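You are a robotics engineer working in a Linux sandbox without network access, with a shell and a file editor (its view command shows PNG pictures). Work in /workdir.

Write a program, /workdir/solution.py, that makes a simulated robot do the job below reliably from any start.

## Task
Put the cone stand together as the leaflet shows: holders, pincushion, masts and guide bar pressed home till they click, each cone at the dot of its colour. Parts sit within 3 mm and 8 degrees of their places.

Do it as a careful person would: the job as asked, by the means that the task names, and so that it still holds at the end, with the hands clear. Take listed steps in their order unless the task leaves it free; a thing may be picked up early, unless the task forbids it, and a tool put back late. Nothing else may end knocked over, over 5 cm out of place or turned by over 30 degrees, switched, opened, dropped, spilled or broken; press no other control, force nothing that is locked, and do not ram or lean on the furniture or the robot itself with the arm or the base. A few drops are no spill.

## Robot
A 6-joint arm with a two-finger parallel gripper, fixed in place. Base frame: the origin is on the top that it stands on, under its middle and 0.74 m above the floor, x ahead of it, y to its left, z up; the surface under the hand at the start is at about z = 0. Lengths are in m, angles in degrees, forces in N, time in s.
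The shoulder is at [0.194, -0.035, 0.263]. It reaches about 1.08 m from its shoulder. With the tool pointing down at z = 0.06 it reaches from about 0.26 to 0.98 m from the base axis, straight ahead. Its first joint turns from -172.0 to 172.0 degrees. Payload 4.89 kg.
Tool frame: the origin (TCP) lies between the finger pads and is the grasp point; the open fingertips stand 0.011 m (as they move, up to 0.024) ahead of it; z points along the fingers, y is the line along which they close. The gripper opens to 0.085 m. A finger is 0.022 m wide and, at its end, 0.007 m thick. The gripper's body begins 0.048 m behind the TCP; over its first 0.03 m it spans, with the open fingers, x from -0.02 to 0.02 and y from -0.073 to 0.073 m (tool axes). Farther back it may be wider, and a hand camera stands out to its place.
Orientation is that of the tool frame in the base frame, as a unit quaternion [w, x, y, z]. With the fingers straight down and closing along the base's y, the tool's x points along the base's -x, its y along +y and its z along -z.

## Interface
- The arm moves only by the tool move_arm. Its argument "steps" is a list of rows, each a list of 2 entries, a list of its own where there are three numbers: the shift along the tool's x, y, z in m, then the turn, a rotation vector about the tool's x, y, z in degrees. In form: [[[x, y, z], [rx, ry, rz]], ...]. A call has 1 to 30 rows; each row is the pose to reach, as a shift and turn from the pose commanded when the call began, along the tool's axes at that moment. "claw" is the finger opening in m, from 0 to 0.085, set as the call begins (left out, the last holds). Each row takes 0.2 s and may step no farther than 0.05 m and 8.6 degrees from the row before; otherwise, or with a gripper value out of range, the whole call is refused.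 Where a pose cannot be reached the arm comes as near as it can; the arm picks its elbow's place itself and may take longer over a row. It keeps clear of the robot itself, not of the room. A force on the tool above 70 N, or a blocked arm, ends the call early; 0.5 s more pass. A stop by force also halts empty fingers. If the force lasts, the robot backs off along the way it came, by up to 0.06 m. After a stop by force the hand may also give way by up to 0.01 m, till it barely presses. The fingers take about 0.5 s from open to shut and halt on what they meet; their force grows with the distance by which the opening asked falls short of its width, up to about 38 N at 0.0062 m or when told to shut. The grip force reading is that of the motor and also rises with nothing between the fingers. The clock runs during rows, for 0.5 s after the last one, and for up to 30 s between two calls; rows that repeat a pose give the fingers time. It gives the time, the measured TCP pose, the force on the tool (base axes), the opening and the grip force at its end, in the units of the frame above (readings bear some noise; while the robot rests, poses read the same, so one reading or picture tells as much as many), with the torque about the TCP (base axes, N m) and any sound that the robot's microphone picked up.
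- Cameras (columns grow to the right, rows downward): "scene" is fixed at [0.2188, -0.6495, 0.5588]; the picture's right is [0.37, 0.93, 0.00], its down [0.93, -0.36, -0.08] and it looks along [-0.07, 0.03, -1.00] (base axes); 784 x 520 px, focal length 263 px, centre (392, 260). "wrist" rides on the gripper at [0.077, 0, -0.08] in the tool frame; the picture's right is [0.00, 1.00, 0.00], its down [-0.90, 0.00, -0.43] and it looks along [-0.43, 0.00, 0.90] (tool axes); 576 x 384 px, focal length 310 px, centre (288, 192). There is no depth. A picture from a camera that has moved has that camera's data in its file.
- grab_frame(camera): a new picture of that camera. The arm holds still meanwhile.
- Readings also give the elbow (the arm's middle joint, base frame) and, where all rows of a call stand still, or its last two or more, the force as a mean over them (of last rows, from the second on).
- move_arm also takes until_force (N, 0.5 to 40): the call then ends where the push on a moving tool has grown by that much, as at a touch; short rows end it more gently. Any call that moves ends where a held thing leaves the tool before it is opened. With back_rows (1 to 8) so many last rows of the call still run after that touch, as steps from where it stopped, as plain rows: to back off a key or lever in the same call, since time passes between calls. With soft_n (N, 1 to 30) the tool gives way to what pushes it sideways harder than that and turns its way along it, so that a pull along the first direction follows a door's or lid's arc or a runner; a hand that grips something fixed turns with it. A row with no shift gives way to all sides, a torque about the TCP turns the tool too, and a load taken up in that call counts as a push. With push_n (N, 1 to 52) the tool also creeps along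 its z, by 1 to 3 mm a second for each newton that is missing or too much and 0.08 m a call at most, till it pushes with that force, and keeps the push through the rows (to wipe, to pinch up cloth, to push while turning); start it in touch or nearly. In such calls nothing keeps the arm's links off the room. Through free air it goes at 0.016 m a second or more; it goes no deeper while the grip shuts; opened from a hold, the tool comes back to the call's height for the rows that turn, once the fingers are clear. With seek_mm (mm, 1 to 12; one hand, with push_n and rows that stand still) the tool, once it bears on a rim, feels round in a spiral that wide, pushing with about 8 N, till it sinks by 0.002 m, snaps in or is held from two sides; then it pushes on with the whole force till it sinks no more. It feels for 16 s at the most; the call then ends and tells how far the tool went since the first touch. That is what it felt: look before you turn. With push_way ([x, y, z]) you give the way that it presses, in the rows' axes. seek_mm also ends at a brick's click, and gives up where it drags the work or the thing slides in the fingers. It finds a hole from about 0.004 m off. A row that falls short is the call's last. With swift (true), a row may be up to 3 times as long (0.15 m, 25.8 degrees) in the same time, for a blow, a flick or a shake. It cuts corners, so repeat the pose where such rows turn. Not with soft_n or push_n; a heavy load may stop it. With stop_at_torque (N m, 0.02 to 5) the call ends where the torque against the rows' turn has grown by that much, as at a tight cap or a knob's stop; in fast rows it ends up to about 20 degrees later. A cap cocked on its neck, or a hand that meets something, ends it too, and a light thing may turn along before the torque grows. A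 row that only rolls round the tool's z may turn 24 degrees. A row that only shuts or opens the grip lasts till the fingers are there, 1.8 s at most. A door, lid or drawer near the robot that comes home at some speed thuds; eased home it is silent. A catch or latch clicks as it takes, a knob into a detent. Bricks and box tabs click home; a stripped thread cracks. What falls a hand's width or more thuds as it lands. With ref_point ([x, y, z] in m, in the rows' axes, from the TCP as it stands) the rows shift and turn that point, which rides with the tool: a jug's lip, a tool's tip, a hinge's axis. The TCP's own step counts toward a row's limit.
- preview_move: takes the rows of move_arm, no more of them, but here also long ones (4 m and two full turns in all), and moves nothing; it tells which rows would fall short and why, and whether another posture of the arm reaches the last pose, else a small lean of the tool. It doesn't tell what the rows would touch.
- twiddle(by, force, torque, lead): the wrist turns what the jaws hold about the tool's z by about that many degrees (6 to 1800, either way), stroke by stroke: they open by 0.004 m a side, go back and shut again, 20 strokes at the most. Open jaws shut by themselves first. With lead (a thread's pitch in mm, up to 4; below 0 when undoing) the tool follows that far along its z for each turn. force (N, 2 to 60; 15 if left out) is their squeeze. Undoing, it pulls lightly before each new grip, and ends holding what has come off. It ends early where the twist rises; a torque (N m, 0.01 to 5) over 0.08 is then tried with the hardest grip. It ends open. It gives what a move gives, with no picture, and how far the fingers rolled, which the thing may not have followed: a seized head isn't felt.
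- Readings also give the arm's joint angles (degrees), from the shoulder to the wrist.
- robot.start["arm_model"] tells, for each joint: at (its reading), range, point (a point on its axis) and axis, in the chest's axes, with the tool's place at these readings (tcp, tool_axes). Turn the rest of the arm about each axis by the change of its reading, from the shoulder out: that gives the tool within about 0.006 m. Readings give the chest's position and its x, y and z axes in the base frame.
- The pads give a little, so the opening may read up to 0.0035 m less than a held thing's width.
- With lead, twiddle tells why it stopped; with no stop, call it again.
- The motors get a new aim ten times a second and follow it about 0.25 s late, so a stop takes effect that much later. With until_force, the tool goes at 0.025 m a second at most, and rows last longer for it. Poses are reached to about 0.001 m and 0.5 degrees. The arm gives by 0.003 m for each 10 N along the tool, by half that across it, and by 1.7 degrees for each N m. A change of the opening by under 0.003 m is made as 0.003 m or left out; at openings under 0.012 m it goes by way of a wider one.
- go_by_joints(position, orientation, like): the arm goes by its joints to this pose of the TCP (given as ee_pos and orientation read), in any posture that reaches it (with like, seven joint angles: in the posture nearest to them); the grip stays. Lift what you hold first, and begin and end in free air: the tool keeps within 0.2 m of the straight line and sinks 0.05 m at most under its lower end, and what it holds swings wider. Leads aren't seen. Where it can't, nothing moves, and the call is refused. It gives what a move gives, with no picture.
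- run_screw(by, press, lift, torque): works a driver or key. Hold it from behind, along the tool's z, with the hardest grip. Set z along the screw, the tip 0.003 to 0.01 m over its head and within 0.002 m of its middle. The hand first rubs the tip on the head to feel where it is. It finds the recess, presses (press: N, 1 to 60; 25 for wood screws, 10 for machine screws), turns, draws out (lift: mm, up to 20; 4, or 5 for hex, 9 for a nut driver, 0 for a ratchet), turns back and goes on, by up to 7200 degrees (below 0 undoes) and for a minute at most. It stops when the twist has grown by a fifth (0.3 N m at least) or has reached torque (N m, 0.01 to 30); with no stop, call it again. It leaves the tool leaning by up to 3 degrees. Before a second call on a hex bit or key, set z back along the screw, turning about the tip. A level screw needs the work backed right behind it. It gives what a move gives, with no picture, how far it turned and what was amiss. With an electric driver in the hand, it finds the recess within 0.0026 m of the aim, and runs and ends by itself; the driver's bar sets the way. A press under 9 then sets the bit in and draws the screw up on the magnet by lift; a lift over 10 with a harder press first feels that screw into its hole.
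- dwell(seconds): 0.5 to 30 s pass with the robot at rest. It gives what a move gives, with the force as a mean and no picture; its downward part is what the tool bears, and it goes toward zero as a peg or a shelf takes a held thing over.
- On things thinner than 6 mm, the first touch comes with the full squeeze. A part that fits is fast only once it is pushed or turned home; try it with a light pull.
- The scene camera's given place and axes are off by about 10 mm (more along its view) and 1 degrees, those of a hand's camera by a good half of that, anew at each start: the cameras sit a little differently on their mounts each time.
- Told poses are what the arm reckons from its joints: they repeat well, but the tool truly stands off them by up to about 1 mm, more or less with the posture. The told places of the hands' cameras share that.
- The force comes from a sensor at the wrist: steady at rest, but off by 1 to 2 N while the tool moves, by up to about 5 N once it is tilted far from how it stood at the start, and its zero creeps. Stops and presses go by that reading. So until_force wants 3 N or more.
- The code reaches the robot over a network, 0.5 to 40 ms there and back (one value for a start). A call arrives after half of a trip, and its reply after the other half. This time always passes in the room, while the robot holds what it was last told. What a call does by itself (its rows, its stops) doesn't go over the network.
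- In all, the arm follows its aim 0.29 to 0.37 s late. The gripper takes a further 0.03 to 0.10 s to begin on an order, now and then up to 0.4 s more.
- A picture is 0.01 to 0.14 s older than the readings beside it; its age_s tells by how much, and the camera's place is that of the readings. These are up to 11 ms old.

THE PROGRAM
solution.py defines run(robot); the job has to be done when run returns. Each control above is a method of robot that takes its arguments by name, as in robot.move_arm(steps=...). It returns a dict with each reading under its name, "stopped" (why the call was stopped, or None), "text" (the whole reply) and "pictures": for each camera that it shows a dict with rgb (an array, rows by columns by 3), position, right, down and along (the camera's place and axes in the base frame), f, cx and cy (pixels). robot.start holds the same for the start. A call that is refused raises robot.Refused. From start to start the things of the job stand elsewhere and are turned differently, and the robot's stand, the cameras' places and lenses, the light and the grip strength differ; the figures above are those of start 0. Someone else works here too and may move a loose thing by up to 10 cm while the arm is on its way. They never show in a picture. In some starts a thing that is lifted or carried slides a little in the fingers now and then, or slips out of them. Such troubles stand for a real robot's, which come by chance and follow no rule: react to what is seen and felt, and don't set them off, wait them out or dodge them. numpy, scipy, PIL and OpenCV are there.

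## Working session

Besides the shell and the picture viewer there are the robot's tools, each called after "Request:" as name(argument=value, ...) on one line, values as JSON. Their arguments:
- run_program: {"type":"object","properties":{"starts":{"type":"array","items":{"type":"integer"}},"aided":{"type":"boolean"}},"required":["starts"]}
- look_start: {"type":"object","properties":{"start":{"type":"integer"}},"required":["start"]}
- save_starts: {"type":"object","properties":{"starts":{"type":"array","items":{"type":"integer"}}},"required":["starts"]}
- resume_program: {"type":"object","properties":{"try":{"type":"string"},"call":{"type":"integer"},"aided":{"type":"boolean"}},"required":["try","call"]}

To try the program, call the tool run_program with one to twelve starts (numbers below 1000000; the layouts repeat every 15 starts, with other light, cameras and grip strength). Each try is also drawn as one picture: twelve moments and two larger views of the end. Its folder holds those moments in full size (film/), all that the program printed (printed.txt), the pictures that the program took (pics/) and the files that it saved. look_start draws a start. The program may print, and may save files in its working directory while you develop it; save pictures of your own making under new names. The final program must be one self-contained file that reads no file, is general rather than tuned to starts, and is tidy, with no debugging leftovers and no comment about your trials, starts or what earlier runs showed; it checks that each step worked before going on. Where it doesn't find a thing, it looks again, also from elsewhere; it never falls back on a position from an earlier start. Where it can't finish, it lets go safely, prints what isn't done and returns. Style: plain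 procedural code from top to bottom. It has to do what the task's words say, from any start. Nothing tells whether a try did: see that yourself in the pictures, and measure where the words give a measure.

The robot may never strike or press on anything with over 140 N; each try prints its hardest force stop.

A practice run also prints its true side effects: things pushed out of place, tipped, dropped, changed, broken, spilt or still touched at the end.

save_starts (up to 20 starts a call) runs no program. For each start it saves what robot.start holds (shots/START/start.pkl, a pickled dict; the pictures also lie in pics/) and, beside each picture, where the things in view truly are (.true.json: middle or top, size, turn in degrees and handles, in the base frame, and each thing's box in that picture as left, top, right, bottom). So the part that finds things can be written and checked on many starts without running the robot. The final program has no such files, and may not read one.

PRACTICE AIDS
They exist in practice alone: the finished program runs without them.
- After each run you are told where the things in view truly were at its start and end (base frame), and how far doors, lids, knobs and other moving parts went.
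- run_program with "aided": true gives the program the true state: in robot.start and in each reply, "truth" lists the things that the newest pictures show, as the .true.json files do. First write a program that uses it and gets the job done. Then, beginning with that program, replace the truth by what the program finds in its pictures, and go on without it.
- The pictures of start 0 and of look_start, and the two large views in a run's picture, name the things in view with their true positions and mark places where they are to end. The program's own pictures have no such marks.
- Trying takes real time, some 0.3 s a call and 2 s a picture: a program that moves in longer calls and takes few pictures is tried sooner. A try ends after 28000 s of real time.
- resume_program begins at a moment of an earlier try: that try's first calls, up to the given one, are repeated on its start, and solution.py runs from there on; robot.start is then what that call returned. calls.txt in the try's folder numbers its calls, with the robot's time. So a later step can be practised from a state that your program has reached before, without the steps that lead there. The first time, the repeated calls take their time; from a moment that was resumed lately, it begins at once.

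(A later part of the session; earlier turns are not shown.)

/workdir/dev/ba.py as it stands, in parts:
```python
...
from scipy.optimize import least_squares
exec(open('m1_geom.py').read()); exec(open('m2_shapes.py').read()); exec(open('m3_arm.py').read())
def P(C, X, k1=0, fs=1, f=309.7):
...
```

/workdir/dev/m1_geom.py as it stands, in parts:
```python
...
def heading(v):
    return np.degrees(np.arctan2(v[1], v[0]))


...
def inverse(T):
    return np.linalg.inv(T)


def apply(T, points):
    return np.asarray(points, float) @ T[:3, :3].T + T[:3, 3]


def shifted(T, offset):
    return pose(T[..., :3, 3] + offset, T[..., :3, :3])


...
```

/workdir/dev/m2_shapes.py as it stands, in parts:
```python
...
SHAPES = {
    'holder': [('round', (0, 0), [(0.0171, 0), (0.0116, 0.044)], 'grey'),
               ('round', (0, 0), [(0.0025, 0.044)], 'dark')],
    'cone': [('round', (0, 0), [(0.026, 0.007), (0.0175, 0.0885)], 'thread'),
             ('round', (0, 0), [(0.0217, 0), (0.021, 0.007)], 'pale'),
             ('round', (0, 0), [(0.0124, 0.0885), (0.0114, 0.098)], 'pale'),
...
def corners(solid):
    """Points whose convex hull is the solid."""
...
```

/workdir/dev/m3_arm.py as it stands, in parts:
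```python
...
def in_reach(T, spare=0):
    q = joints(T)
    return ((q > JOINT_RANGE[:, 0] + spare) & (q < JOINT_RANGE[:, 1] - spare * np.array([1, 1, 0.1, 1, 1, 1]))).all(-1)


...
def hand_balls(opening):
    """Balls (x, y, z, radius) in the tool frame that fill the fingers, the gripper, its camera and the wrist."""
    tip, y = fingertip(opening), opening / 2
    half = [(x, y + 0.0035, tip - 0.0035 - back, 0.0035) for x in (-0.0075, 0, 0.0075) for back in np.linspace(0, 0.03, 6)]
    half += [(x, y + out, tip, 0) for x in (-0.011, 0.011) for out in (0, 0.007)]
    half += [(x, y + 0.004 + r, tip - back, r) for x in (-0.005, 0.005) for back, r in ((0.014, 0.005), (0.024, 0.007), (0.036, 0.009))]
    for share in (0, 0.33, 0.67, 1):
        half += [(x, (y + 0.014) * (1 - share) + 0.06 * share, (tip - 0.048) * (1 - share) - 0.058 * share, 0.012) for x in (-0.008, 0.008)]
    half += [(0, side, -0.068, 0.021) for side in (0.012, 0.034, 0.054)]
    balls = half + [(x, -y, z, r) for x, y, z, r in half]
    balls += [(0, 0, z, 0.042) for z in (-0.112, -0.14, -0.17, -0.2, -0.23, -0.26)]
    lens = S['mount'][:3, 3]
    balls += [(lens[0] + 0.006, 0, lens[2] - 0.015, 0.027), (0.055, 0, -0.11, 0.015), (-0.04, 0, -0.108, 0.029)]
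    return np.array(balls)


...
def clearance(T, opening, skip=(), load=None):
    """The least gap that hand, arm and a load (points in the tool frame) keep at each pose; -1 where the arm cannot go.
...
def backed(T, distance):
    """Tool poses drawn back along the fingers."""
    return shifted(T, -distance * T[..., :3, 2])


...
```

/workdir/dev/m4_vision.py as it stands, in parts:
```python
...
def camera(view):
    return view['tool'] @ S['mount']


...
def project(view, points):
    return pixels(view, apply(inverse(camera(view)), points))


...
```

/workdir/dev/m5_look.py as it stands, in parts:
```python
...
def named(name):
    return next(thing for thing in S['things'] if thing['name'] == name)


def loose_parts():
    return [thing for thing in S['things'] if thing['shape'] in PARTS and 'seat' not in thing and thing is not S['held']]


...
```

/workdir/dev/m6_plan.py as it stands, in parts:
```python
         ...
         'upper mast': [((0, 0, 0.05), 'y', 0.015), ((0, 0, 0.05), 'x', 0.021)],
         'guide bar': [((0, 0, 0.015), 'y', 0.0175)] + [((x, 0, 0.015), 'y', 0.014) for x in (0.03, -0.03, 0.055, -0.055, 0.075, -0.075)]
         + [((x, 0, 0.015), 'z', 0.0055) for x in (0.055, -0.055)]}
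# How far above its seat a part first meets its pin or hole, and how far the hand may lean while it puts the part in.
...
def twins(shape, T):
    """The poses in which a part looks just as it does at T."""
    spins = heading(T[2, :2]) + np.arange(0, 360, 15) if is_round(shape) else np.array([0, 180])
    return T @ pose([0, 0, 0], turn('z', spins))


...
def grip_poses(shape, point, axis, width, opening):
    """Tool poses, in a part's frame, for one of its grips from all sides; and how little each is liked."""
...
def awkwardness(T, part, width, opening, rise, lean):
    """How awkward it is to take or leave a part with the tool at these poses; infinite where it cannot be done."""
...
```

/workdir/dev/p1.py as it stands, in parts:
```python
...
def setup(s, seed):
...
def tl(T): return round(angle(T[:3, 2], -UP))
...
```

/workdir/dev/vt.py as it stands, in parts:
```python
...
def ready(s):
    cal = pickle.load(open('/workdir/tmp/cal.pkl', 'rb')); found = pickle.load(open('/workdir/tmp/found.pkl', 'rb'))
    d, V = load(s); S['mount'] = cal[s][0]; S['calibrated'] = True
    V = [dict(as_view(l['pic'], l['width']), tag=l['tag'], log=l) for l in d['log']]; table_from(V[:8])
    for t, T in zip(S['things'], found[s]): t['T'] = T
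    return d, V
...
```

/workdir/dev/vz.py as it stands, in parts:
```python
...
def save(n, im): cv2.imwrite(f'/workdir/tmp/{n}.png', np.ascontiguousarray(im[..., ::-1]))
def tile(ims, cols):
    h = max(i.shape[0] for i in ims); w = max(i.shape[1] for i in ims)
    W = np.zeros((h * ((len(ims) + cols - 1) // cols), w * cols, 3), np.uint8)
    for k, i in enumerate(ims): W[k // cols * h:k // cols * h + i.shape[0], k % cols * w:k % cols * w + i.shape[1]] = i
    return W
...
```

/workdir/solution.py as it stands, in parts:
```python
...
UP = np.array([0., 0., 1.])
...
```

```bash
cd /workdir/dev && cat > p2.py <<'EOF'
exec(open('p1.py').read().split("if __name__")[0])
for s in [int(a) for a in sys.argv[1:]]:
    setup(s, s); bar = named('guide bar')
    for t in loose_parts():
        if t is not bar: t['T'] = None
    print(s, bar['T'][:3, 3], heading(bar['T'][:3, 0]))
    for point, axis, width in GRIPS['guide bar'][:7]:
        G, c = grip_poses('guide bar', point, axis, width, width + 0.009)
        T = (twins('guide bar', bar['T'])[:, None] @ G).reshape(-1, 4, 4)
        r = in_reach(T, 2); g = clearance(T, width + 0.009, [bar]); gb = clearance(backed(T, 0.07), width + 0.009, [bar]); gl = clearance(shifted(T, 0.02 * UP), width, [bar])
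        a = awkwardness(T, bar, width, width + 0.009, 0.02, 80)
        print(point, len(G), 'reach', r.sum(), 'ok', (g > 0.004).sum(), 'ok+back', ((g > 0.004) & (gb > 0.004)).sum(), 'all', np.isfinite(a).sum(), 'best', g.max().round(4), [(tl(T[k]), round(g[k] * 1000), round(gb[k] * 1000), round(gl[k] * 1000)) for k in np.argsort(-g)[:6]])
EOF
python3 p2.py 0 12 4 3 5
```

```text
0 [ 0.194 -0.122  0.019] 73.0
(0, 0, 0.015) 94 reach 46 ok 0 ok+back 0 all 0 best -0.0162 [(70, -16, -14, -36), (70, -17, -15, -37), (40, -25, -7, -16), (40, -25, -6, -17), (60, -28, -18, -27), (40, -28, -6, -17)]
(0.03, 0, 0.015) 100 reach 60 ok 0 ok+back 0 all 0 best -0.0147 [(70, -15, -16, -26), (70, -16, -16, -27), (70, -16, -16, -27), (30, -23, -3, -13), (60, -25, -7, -25), (40, -25, -9, -22)]
(-0.03, 0, 0.015) 64 reach 13 ok 0 ok+back 0 all 0 best -0.0294 [(50, -29, -10, -1000), (50, -32, -12, -1000), (50, -35, -12, -1000), (140, -442, -549, -402), (140, -448, -555, -408), (150, -490, -611, -450)]
(0.055, 0, 0.015) 114 reach 90 ok 0 ok+back 0 all 0 best -0.0132 [(60, -13, 7, -17), (60, -14, 5, -19), (60, -15, 1, -23), (70, -16, -22, -18), (70, -17, -22, -18), (70, -17, -23, -17)]
(-0.055, 0, 0.015) 64 reach 14 ok 0 ok+back 0 all 0 best -0.4422 [(140, -442, -549, -402), (140, -448, -555, -408), (150, -490, -611, -450), (150, -498, -619, -458), (150, -504, -625, -464), (160, -531, -1000, -491)]
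(0.075, 0, 0.015) 114 reach 96 ok 0 ok+back 0 all 0 best -0.0026 [(60, -3, 2, -8), (60, -4, 2, -11), (60, -4, 2, -12), (50, -9, 19, -12), (50, -10, 13, -14), (50, -11, 17, -14)]
(-0.075, 0, 0.015) 64 reach 11 ok 0 ok+back 0 all 0 best -0.4422 [(140, -442, -549, -402), (140, -448, -555, -408), (150, -490, -1000, -450), (150, -490, -611, -450), (150, -498, -1000, -458), (150, -498, -619, -458)]
12 [ 0.157 -0.165  0.019] 90.0
(0, 0, 0.015) 94 reach 35 ok 0 ok+back 0 all 0 best -0.0035 [(70, -4, 10, -20), (70, -4, 13, -19), (60, -11, -1, -23), (60, -11, 3, -26), (60, -13, 6, -24), (50, -18, -8, -28)]
(0.03, 0, 0.015) 100 reach 41 ok 4 ok+back 4 all 0 best 0.0092 [(70, 9, 33, -4), (60, 7, 36, -8), (70, 7, 32, -4), (60, 5, 33, -6), (70, 4, 32, -4), (60, 2, 29, -6)]
(-0.03, 0, 0.015) 64 reach 22 ok 0 ok+back 0 all 0 best -0.0246 [(30, -25, -13, -24), (40, -25, -14, -25), (40, -27, -14, -28), (30, -28, -14, -26), (40, -28, -18, -26), (50, -29, -16, -28)]
(0.055, 0, 0.015) 114 reach 55 ok 10 ok+back 10 all 8 best 0.0143 [(40, 14, 43, 4), (50, 12, 53, 5), (30, 11, 32, 3), (60, 10, 54, 5), (30, 10, 30, 3), (70, 9, 33, 5)]
(-0.055, 0, 0.015) 64 reach 14 ok 0 ok+back 0 all 0 best -0.0248 [(40, -25, -14, -25), (40, -27, -14, -28), (40, -28, -18, -26), (50, -29, -20, -28), (50, -32, -20, -26), (50, -35, -23, -28)]
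(0.075, 0, 0.015) 114 reach 72 ok 16 ok+back 16 all 16 best 0.0203 [(20, 20, 41, 20), (30, 17, 52, 20), (10, 16, 25, 16), (10, 15, 25, 15), (40, 14, 54, 20), (20, 14, 39, 20)]
(-0.075, 0, 0.015) 64 reach 13 ok 0 ok+back 0 all 0 best -0.0294 [(50, -29, -20, -28), (50, -32, -20, -26), (50, -35, -23, -28), (140, -442, -549, -402), (140, -448, -555, -408), (150, -490, -611, -450)]
4 [ 0.158 -0.176  0.019] 86.0
(0, 0, 0.015) 94 reach 35 ok 0 ok+back 0 all 0 best -0.0034 [(70, -3, 4, -11), (70, -4, 4, -13), (60, -8, 16, -16), (60, -8, 13, -17), (60, -9, 9, -21), (50, -14, 7, -20)]
(0.03, 0, 0.015) 100 reach 42 ok 4 ok+back 4 all 0 best 0.0103 [(60, 10, 26, -2), (50, 8, 37, -3), (50, 7, 35, -4), (60, 7, 25, -1), (60, 2, 24, -3), (40, 2, 28, -5)]
(-0.03, 0, 0.015) 64 reach 20 ok 0 ok+back 0 all 0 best -0.0246 [(30, -25, -13, -23), (40, -25, -15, -25), (50, -26, -16, -26), (30, -26, -14, -26), (40, -27, -15, -28), (30, -28, -14, -26)]
(0.055, 0, 0.015) 114 reach 54 ok 12 ok+back 12 all 12 best 0.0171 [(30, 17, 42, 12), (40, 14, 46, 12), (20, 13, 30, 11), (50, 12, 47, 11), (20, 12, 29, 11), (30, 11, 40, 12)]
(-0.055, 0, 0.015) 64 reach 16 ok 0 ok+back 0 all 0 best -0.0248 [(40, -25, -14, -25), (40, -27, -13, -26), (40, -28, -18, -26), (50, -29, -20, -28), (50, -32, -20, -26), (50, -35, -23, -25)]
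(0.075, 0, 0.015) 114 reach 66 ok 14 ok+back 14 all 14 best 0.0206 [(10, 21, 21, 21), (20, 20, 43, 29), (30, 17, 45, 29), (10, 17, 21, 21), (40, 14, 46, 29), (20, 14, 42, 29)]
(-0.075, 0, 0.015) 64 reach 14 ok 0 ok+back 0 all 0 best -0.0248 [(40, -25, -14, -1000), (40, -27, -12, -1000), (40, -28, -18, -1000), (50, -29, -19, -28), (50, -32, -20, -26), (50, -35, -23, -25)]
3 [ 0.165 -0.169  0.019] 89.0
(0, 0, 0.015) 94 reach 35 ok 0 ok+back 0 all 0 best -0.0017 [(70, -2, 17, -15), (70, -3, 14, -19), (60, -9, 3, -23), (60, -10, 10, -20), (60, -11, 7, -23), (50, -16, -5, -23)]
(0.03, 0, 0.015) 100 reach 42 ok 4 ok+back 4 all 0 best 0.0096 [(60, 10, 40, -4), (70, 9, 26, -1), (70, 7, 26, -3), (60, 7, 37, -6), (70, 4, 25, -2), (50, 4, 31, -7)]
(-0.03, 0, 0.015) 64 reach 20 ok 0 ok+back 0 all 0 best -0.0246 [(30, -25, -6, -20), (40, -25, -13, -22), (30, -26, -10, -20), (40, -27, -12, -21), (30, -28, -6, -20), (40, -28, -13, -26)]
(0.055, 0, 0.015) 114 reach 53 ok 13 ok+back 13 all 13 best 0.015 [(30, 15, 36, 6), (40, 14, 47, 7), (50, 12, 55, 7), (30, 11, 34, 7), (60, 10, 44, 7), (70, 9, 21, 7)]
(-0.055, 0, 0.015) 64 reach 16 ok 0 ok+back 0 all 0 best -0.0248 [(40, -25, -13, -22), (40, -27, -12, -20), (40, -28, -13, -26), (50, -29, -17, -28), (50, -32, -17, -26), (50, -35, -17, -25)]
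(0.075, 0, 0.015) 114 reach 67 ok 16 ok+back 16 all 16 best 0.0203 [(20, 20, 44, 23), (10, 19, 29, 19), (30, 17, 54, 23), (10, 17, 29, 19), (40, 14, 55, 23), (20, 14, 43, 23)]
(-0.075, 0, 0.015) 64 reach 14 ok 0 ok+back 0 all 0 best -0.0248 [(40, -25, -13, -1000), (40, -27, -12, -1000), (40, -28, -13, -1000), (50, -29, -17, -28), (50, -32, -17, -26), (50, -35, -17, -25)]
5 [ 0.176 -0.174  0.019] 95.0
(0, 0, 0.015) 94 reach 38 ok 0 ok+back 0 all 0 best 0.0004 [(70, 0, 22, -8), (70, 0, 25, -6), (60, -6, 16, -8), (60, -7, 12, -9), (60, -8, 19, -8), (50, -11, 9, -12)]
(0.03, 0, 0.015) 100 reach 43 ok 7 ok+back 7 all 5 best 0.0103 [(60, 10, 48, 6), (50, 10, 40, 4), (70, 9, 25, 8), (50, 8, 37, 3), (70, 7, 26, 6), (60, 7, 45, 4)]
(-0.03, 0, 0.015) 64 reach 20 ok 0 ok+back 0 all 0 best -0.0241 [(40, -24, -3, -21), (30, -25, 0, -13), (50, -25, -4, -25), (40, -25, -3, -20), (50, -26, -3, -21), (30, -26, -1, -16)]
(0.055, 0, 0.015) 114 reach 54 ok 16 ok+back 16 all 16 best 0.0171 [(30, 17, 44, 18), (20, 15, 33, 16), (40, 14, 55, 18), (20, 14, 32, 14), (50, 12, 58, 18), (30, 11, 42, 17)]
(-0.055, 0, 0.015) 64 reach 17 ok 0 ok+back 0 all 0 best -0.0248 [(40, -25, -5, -22), (40, -27, -5, -20), (40, -28, -6, -24), (50, -29, -8, -23), (50, -32, -11, -23), (50, -35, -11, -25)]
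(0.075, 0, 0.015) 114 reach 58 ok 16 ok+back 16 all 16 best 0.0239 [(10, 24, 41, 27), (20, 20, 52, 33), (30, 17, 58, 33), (10, 17, 40, 27), (40, 14, 58, 33), (20, 14, 51, 33)]
(-0.075, 0, 0.015) 64 reach 14 ok 0 ok+back 0 all 0 best -0.0248 [(40, -25, -7, -22), (40, -27, -6, -20), (40, -28, -7, -1000), (50, -29, -10, -25), (50, -32, -12, -25), (50, -35, -13, -25)]
```

```bash
cd /workdir && cat dev/e6.py; cut -c1-260 runs/011_start0/printed.txt | head -60; sed -n 80,200p runs/010_start0/printed.txt | cut -c1-260 | grep -v -E '^(time_s|ee_pos|orient|wrist_|grip_w|grasp_f|chest|elbow|joints allow)' | head -60
```

```text
import pickle, re
def eased(start, end, step=0.04, deg=8):
    q0, q1 = joints(start), joints(end)
    axes = tool_axes(q0 + (q1 - q0) * np.linspace(0, 1, 41)[:, None])
    fastest = np.degrees(np.linalg.norm(to_rotvec(axes[:-1].transpose(0, 2, 1) @ axes[1:]), axis=1)).max() * 40
    span = max(np.linalg.norm(end[:3, 3] - start[:3, 3]) / step, fastest / deg)
    rows = int(max(1.57 * span, 4.4 * np.sqrt(span))) + 1
    share = (1 - np.cos(np.pi * np.arange(1, rows + 1)[:, None] / rows)) / 2
    return pose(start[:3, 3] + (end[:3, 3] - start[:3, 3]) * share, tool_axes(q0 + (q1 - q0) * share))

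def run(robot):
    note(robot.start)
    S.update(robot=robot, aim=S['at'], held=None, opening=OPEN, things=[dict(name='robot stand', shape='robot stand', T=np.eye(4))])
    S['mount'] = inverse(S['at']) @ camera_pose(robot.start['pictures']['wrist'])
    follow(eased(S['aim'], shifted(S['aim'], [0, 0, 0.05])))
    follow(eased(S['aim'], pose([0.42, -0.35, 0.33], turn('z', -45) @ DOWN)))
    for d in ([0, 0, -0.15], [0, 0, 0.15], [0, 0, -0.05], [0, 0, 0.05], [0.1, -0.3, 0], [-0.1, 0.3, 0], [0, 0, -0.01], [0, 0, 0.01]):
        w = eased(S['aim'], shifted(S['aim'], d)); follow(w)
        e = (S['at'] - S['aim'])[:3, 3]; note(robot.dwell(seconds=0.5))
        print(d, len(w), np.round(e * 1000, 1), np.round((S['at'] - S['aim'])[:3, 3] * 1000, 1), np.round(np.degrees(to_rotvec(S['at'][:3, :3] @ S['aim'][:3, :3].T)), 2))
    rng = np.random.default_rng(1); out = []
    JOINT_RANGE[:] = [[-170, 170], [-95, 112], [2, 164], [-66, 273], [5, 170], [-175, 175]]
    for k in range(110):
        while 1:
            R = turn('z', -45) @ turn('y', rng.uniform(-60, 25)) @ turn('x', rng.normal() * 18) @ turn('z', rng.uniform(-180, 180)) @ DOWN
            T = pose([0.42, -0.35, 0.33], R)
            if in_reach(T) and abs(joints(T)[5]) < 140: break
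        follow(eased(S['aim'], T)); S['aim'] = S['aim']
        for rep in range(2):
            tests = []
            while len(tests) < 4:
                p = turn('z', rng.uniform(-75, 10))[:, 0] * rng.uniform(0.1, 0.28) + [0.06, 0, rng.uniform(0.03, 0.36)]
                tests.append(pose(p, R))
            way = [x for t in tests for x in (t, T)]
            try: txt = robot.preview_move(steps=as_rows(way))['text']
            except robot.Refused as e: txt = 'refused ' + str(e)
            out.append((T, tests, txt))
            if k < 3: print(txt)
    pickle.dump((out, S['mount']), open('prev.pkl', 'wb'))
[0, 0, -0.15] 9 [-0.1  0.3  0.3] [-0.1  0.3  0.4] [0.   0.   0.23]
[0, 0, 0.15] 9 [-0.3  0.6  0.3] [-0.3  0.6  0.1] [0.   0.   0.23]
[0, 0, -0.05] 5 [-0.1  0.3  0. ] [-0.1  0.3  0.2] [-0.   -0.    0.23]
[0, 0, 0.05] 5 [-0.1  0.2  0. ] [-0.1  0.2 -0.1] [-0.   -0.    0.23]
[0.1, -0.3, 0] 13 [-0.3  0.1  0.2] [-0.3  0.2  0.5] [0.   0.   0.23]
[-0.1, 0.3, 0] 13 [-0.3  0.3  0. ] [-0.2  0.1 -0.1] [0.   0.   0.23]
[0, 0, -0.01] 3 [-0.1 -0.   0.5] [-0.1 -0.   0.4] [0.   0.   0.23]
[0, 0, 0.01] 3 [-0.  -0.   0.7] [-0.  -0.1  0.5] [0.   0.   0.23]
would fall short: row 1, 2, 3, 4, 5, 7, 8 (row 1: the arm would meet the robot's body; short by 0.174 m and 0.0 degrees; another posture of the arm reaches the last pose)
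would fall short: row 1, 2, 3, 4, 5, 7, 8 (row 1: the arm would meet the robot's body; short by 0.158 m and 0.0 degrees; another posture of the arm reaches the last pose)
would fall short: row 1, 2, 3, 4, 5, 6, 7, 8 (row 1: the arm would meet the robot's body; short by 0.05 m and 0.0 degrees; another posture of the arm reaches the last pose)
would fall short: row 1, 2, 3, 4, 5, 6, 7, 8 (row 1: the arm would meet the robot's body; short by 0.069 m and 0.0 degrees; another posture of the arm reaches the last pose)
would fall short: row 1, 2, 7, 8 (row 1: the arm would meet the robot's body; short by 0.06 m and 0.0 degrees; another posture of the arm reaches the last pose)
would fall short: row 1 (row 1: the arm would meet the robot's body; short by 0.004 m and 0.0 degrees; another posture of the arm reaches the last pose)
grip t 85.2 [0.161, -0.7382, 0.0838] F [-0.8, 1.1, -2.5] M [-0.14, -0.13, 0.0] w 0.0447 None ['mean force: [-0.71, 1.15, -2.45]', "joints allow a turn about the tool's z of: [190.0, -150.0]"]
above t 88.5 [0.166, -0.3907, 0.1683] F [-0.6, 0.4, -0.9] M [-0.04, -0.09, 0.0] w 0.0447 None ["joints allow a turn about the tool's z of: [200.0, -150.0]"]
lower t 92.3 [0.1654, -0.3914, 0.0887] F [-0.6, 2.1, -1.3] M [-0.18, -0.1, 0.03] w 0.0447 None ["joints allow a turn about the tool's z of: [200.0, -150.0]"]
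open t 93.8 [0.1654, -0.3914, 0.0886] F [-0.8, 1.3, -1.0] M [-0.18, -0.14, 0.02] w 0.0573 None ['mean force: [-0.67, 1.52, -0.9]', "joints allow a turn about the tool's z of: [200.0, -150.0]"]
grip t 100.6 [0.2485, -0.2016, 0.088] F [-0.9, 2.9, 5.6] M [-0.04, -0.14, 0.02] w 0.018 None ['mean force: [-0.36, 1.43, -0.03]', "joints allow a turn about the tool's z of: [230.0, -110.0]"]
above 0.1080 t 103.6 [0.2678, -0.464, 0.1272] F [-0.5, 1.1, -0.7] M [-0.16, -0.09, 0.03] w 0.018 None ["joints allow a turn about the tool's z of: [180.0, -160.0]"]
lower t 105.4 [0.2674, -0.4635, 0.108] F [-1.3, 1.2, 0.7] M [-0.18, -0.18, 0.01] w 0.018 stopped in row 3: the force on the tool changed by as much as was asked; the commanded pose now lies on the row's line, as far along as the tool got ["joints allow a turn 
push 10 t 106.8 [0.2675, -0.4637, 0.1079] F [-1.8, 3.0, 10.0] M [-0.05, -0.18, 0.01] w 0.018 None ['mean force: [-1.68, 2.81, 8.43]', "joints allow a turn about the tool's z of: [180.0, -160.0]"]
push 20 t 108.3 [0.2676, -0.4639, 0.1079] F [-2.2, 6.6, 20.7] M [0.17, -0.09, 0.0] w 0.018 None ['mean force: [-2.24, 5.86, 18.66]', "joints allow a turn about the tool's z of: [180.0, -160.0]"]
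push 30 t 109.8 [0.2673, -0.4636, 0.1068] F [-4.5, 8.1, 28.7] M [0.3, -0.05, 0.0] w 0.018 None ['mean force: [-3.82, 7.66, 27.3]', "joints allow a turn about the tool's z of: [180.0, -160.0]", 'heard: snap']
push 45 t 111.2 [0.2673, -0.4636, 0.1066] F [-3.6, 12.7, 44.3] M [0.29, -0.1, -0.01] w 0.018 None ['mean force: [-3.71, 12.09, 41.6]', "joints allow a turn about the tool's z of: [180.0, -160.0]"]
open t 113.5 [0.2673, -0.4636, 0.1066] F [-1.6, 1.2, -0.5] M [-0.15, -0.23, 0.01] w 0.03 None ['mean force: [-1.38, 1.05, -0.41]', "joints allow a turn about the tool's z of: [180.0, -160.0]"]
joint angles: [-55.0, -26.5, 0.0, 159.0, 132.5, 90.1, -37.7]
out of reach, approached as far as the arm can: row 13 (row 13: the arm would meet the robot's body; short by 0.041 m and 0.0 degrees)
Traceback (most recent call last):
  File "solution.py", line 423, in run
    pick(p['centre'], 0.019 + zg, y0, 0.04)
    ~~~~^^^^^^^^^^^^^^^^^^^^^^^^^^^^^^^^^^^
  File "solution.py", line 386, in pick
    go(T, claw); raw([T] * 3, claw=0); say('grip')
                 ~~~^^^^^^^^^^^^^^^^^
  File "solution.py", line 367, in raw
    r = note(S['robot'].move_arm(steps=as_rows(way), **o))
             ~~~~~~~~~~~~~~~~~~~^^^^^^^^^^^^^^^^^^^^^^^^^
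Refused: row 1 steps farther than a row can; nothing moved
```

```bash
cd /workdir/dev && python3 - <<'EOF'
p='m3_arm.py'; s=open(p).read()
a=s.index("    for share in (0, 0.33, 0.67, 1):"); b=s.index("    balls = half +")
s=s[:a]+'''    crank = 0.68 - 9.4 * opening
    joint, knuckle = np.array([y + 0.024, tip - 0.05]), [0.0306 + 0.0317 * np.cos(crank), 0.0317 * np.sin(crank) - 0.0835]
    half += [(x, *(joint + (knuckle - joint) * share), 0.01) for x in (-0.004, 0.004) for share in np.linspace(0, 1, 5)]
    half += [(x, y + 0.008, tip - 0.047, 0.008) for x in (-0.012, 0.012)] + [(0, side, -0.068, 0.021) for side in (0.01, 0.03)]
'''+s[b:]
open(p,'w').write(s)
p='m6_plan.py'; s=open(p).read()
s=s.replace("(0.03, -0.03, 0.055, -0.055, 0.075, -0.075)]\n         + [((x, 0, 0.015), 'z', 0.0055) for x in (0.055, -0.055)]}","(0.055, -0.055, 0.072, -0.072, 0.09, -0.09)]\n         + [((x, 0, 0.015), 'z', 0.0055) for x in (0.069, -0.069)]}")
open(p,'w').write(s)
EOF
cat > p3.py <<'EOF'
from vt import *
d, V = ready(0)
ims = []
for f in sorted(glob.glob('/workdir/runs/010_start0/pics/*wrist.png')): print(f)
EOF
python3 p3.py; sed -i 's/0.02, 80)/0.016, 80)/; s/0.02 \* UP/0.016 * UP/' p2.py; python3 p2.py 0 9 12 | grep -v '^(-'; python3 - <<'EOF'
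import cv2
im=cv2.imread('/workdir/start0/pics/000_scene.png'); print(im.shape)
EOF
ls /workdir/runs/010_start0 /workdir/runs/010_start0/film
```

```text
/workdir/runs/010_start0/pics/000_wrist.png
/workdir/runs/010_start0/pics/007_wrist.png
/workdir/runs/010_start0/pics/019_wrist.png
/workdir/runs/010_start0/pics/025_wrist.png
/workdir/runs/010_start0/pics/040_wrist.png
/workdir/runs/010_start0/pics/045_wrist.png
/workdir/runs/010_start0/pics/055_wrist.png
/workdir/runs/010_start0/pics/061_wrist.png
/workdir/runs/010_start0/pics/066_wrist.png
/workdir/runs/010_start0/pics/071_wrist.png
/workdir/runs/010_start0/pics/081_wrist.png
0 [ 0.194 -0.122  0.019] 73.0
(0, 0, 0.015) 94 reach 46 ok 0 ok+back 0 all 0 best -0.0162 [(70, -16, -14, -32), (70, -17, -15, -33), (40, -24, -7, -17), (40, -25, -6, -18), (40, -26, -6, -16), (50, -27, -15, -24)]
(0.055, 0, 0.015) 114 reach 90 ok 0 ok+back 0 all 0 best -0.0085 [(60, -9, 5, -17), (60, -9, 7, -19), (60, -10, 1, -19), (50, -15, -3, -23), (70, -16, -22, -12), (50, -17, 0, -24)]
(0.072, 0, 0.015) 114 reach 94 ok 0 ok+back 0 all 0 best -0.0026 [(60, -3, 3, -9), (60, -3, 3, -11), (60, -4, 3, -10), (50, -9, 10, -14), (50, -10, 16, -14), (50, -10, 14, -14)]
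(0.09, 0, 0.015) 114 reach 107 ok 2 ok+back 2 all 0 best 0.0046 [(50, 5, 26, -4), (50, 4, 26, -4), (50, 2, 26, -3), (40, -1, 22, -6), (40, -1, 24, -7), (60, -2, -1, 0)]
9 [ 0.194 -0.131  0.019] 75.0
(0, 0, 0.015) 94 reach 39 ok 0 ok+back 0 all 0 best -0.0162 [(70, -16, -8, -30), (70, -17, -9, -28), (40, -24, -5, -16), (40, -25, -5, -16), (40, -25, -5, -17), (50, -26, -14, -21)]
(0.055, 0, 0.015) 114 reach 87 ok 0 ok+back 0 all 0 best -0.0043 [(60, -4, 12, -15), (60, -5, 15, -11), (60, -7, 15, -8), (70, -9, -13, -9), (70, -9, -13, -7), (50, -10, 11, -13)]
(0.072, 0, 0.015) 114 reach 95 ok 2 ok+back 2 all 0 best 0.0063 [(60, 6, 12, -4), (60, 5, 12, -3), (60, 2, 11, -7), (50, 0, 27, -5), (50, -1, 24, -7), (50, -5, 21, -10)]
(0.09, 0, 0.015) 114 reach 98 ok 6 ok+back 6 all 4 best 0.012 [(50, 12, 32, 5), (40, 8, 34, 3), (50, 8, 32, 5), (40, 7, 33, 2), (60, 5, 8, 7), (60, 5, 8, 7)]
12 [ 0.157 -0.165  0.019] 90.0
(0, 0, 0.015) 94 reach 35 ok 0 ok+back 0 all 0 best 0.0009 [(70, 1, 10, -15), (70, 0, 13, -16), (60, -5, -1, -18), (60, -7, 3, -20), (60, -8, 6, -20), (50, -12, -8, -21)]
(0.055, 0, 0.015) 114 reach 55 ok 10 ok+back 10 all 10 best 0.0143 [(40, 14, 43, 7), (50, 12, 53, 8), (30, 11, 32, 5), (60, 10, 54, 9), (30, 10, 30, 5), (70, 9, 33, 9)]
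(0.072, 0, 0.015) 114 reach 70 ok 16 ok+back 16 all 16 best 0.0203 [(20, 20, 38, 18), (30, 17, 49, 20), (40, 14, 54, 20), (20, 14, 36, 18), (10, 13, 25, 12), (50, 12, 55, 20)]
(0.09, 0, 0.015) 114 reach 75 ok 16 ok+back 16 all 16 best 0.0239 [(10, 24, 27, 26), (20, 20, 50, 35), (30, 17, 52, 35), (10, 17, 27, 25), (40, 14, 54, 35), (20, 14, 50, 35)]
(520, 784, 3)
/workdir/runs/010_start0:
calls.txt
film
film.png
pics
printed.txt
solution.py

/workdir/runs/010_start0/film:
00_0s.png
01_13s.png
02_26s.png
03_32s.png
04_47s.png
05_58s.png
06_70s.png
07_83s.png
08_94s.png
09_99s.png
10_111s.png
11_119s.png
```

```bash
cd /workdir/dev && cat > p3.py <<'EOF'
from vt import *
d, V = ready(0)
box = corners(SHAPES['robot stand'][0])
c = np.array([0.15, -0.2, 0.09])
sc = [(np.linalg.norm(project(v, c) - v['centre']) + 300 * np.linalg.norm(camera(v)[:3, 3] - c), k) for k, v in enumerate(V) if apply(inverse(camera(v)), c)[2] > 0.05]
ims = []
for _, k in sorted(sc)[:4]:
    v = V[k]; im = cv2.resize((255 * (v['rgb'] / 255) ** 0.6).astype(np.uint8), None, fx=1.3, fy=1.3, interpolation=cv2.INTER_CUBIC)
    for i in range(8):
        for j in range(i):
            if (np.abs(box[i] - box[j]) > 0).sum() == 1:
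                P = box[i] + (box[j] - box[i]) * np.linspace(0, 1, 50)[:, None]; P = P[apply(inverse(camera(v)), P)[:, 2] > 0.03]
                for u in project(v, P): cv2.circle(im, tuple(int(x) for x in ((u + .5) * 1.3).clip(-999, 999)), 1, (255, 0, 255), -1)
    ims.append(im); print(k, v['tag'], camera(v)[:3, 3].round(2))
save('a', tile(ims, 2))
EOF
python3 p3.py
```

```text
24 green lower mast [ 0.31 -0.27  0.25]
25 green lower mast [ 0.21 -0.28  0.25]
6 survey [ 0.22 -0.43  0.47]
7 survey [ 0.13 -0.54  0.44]
```

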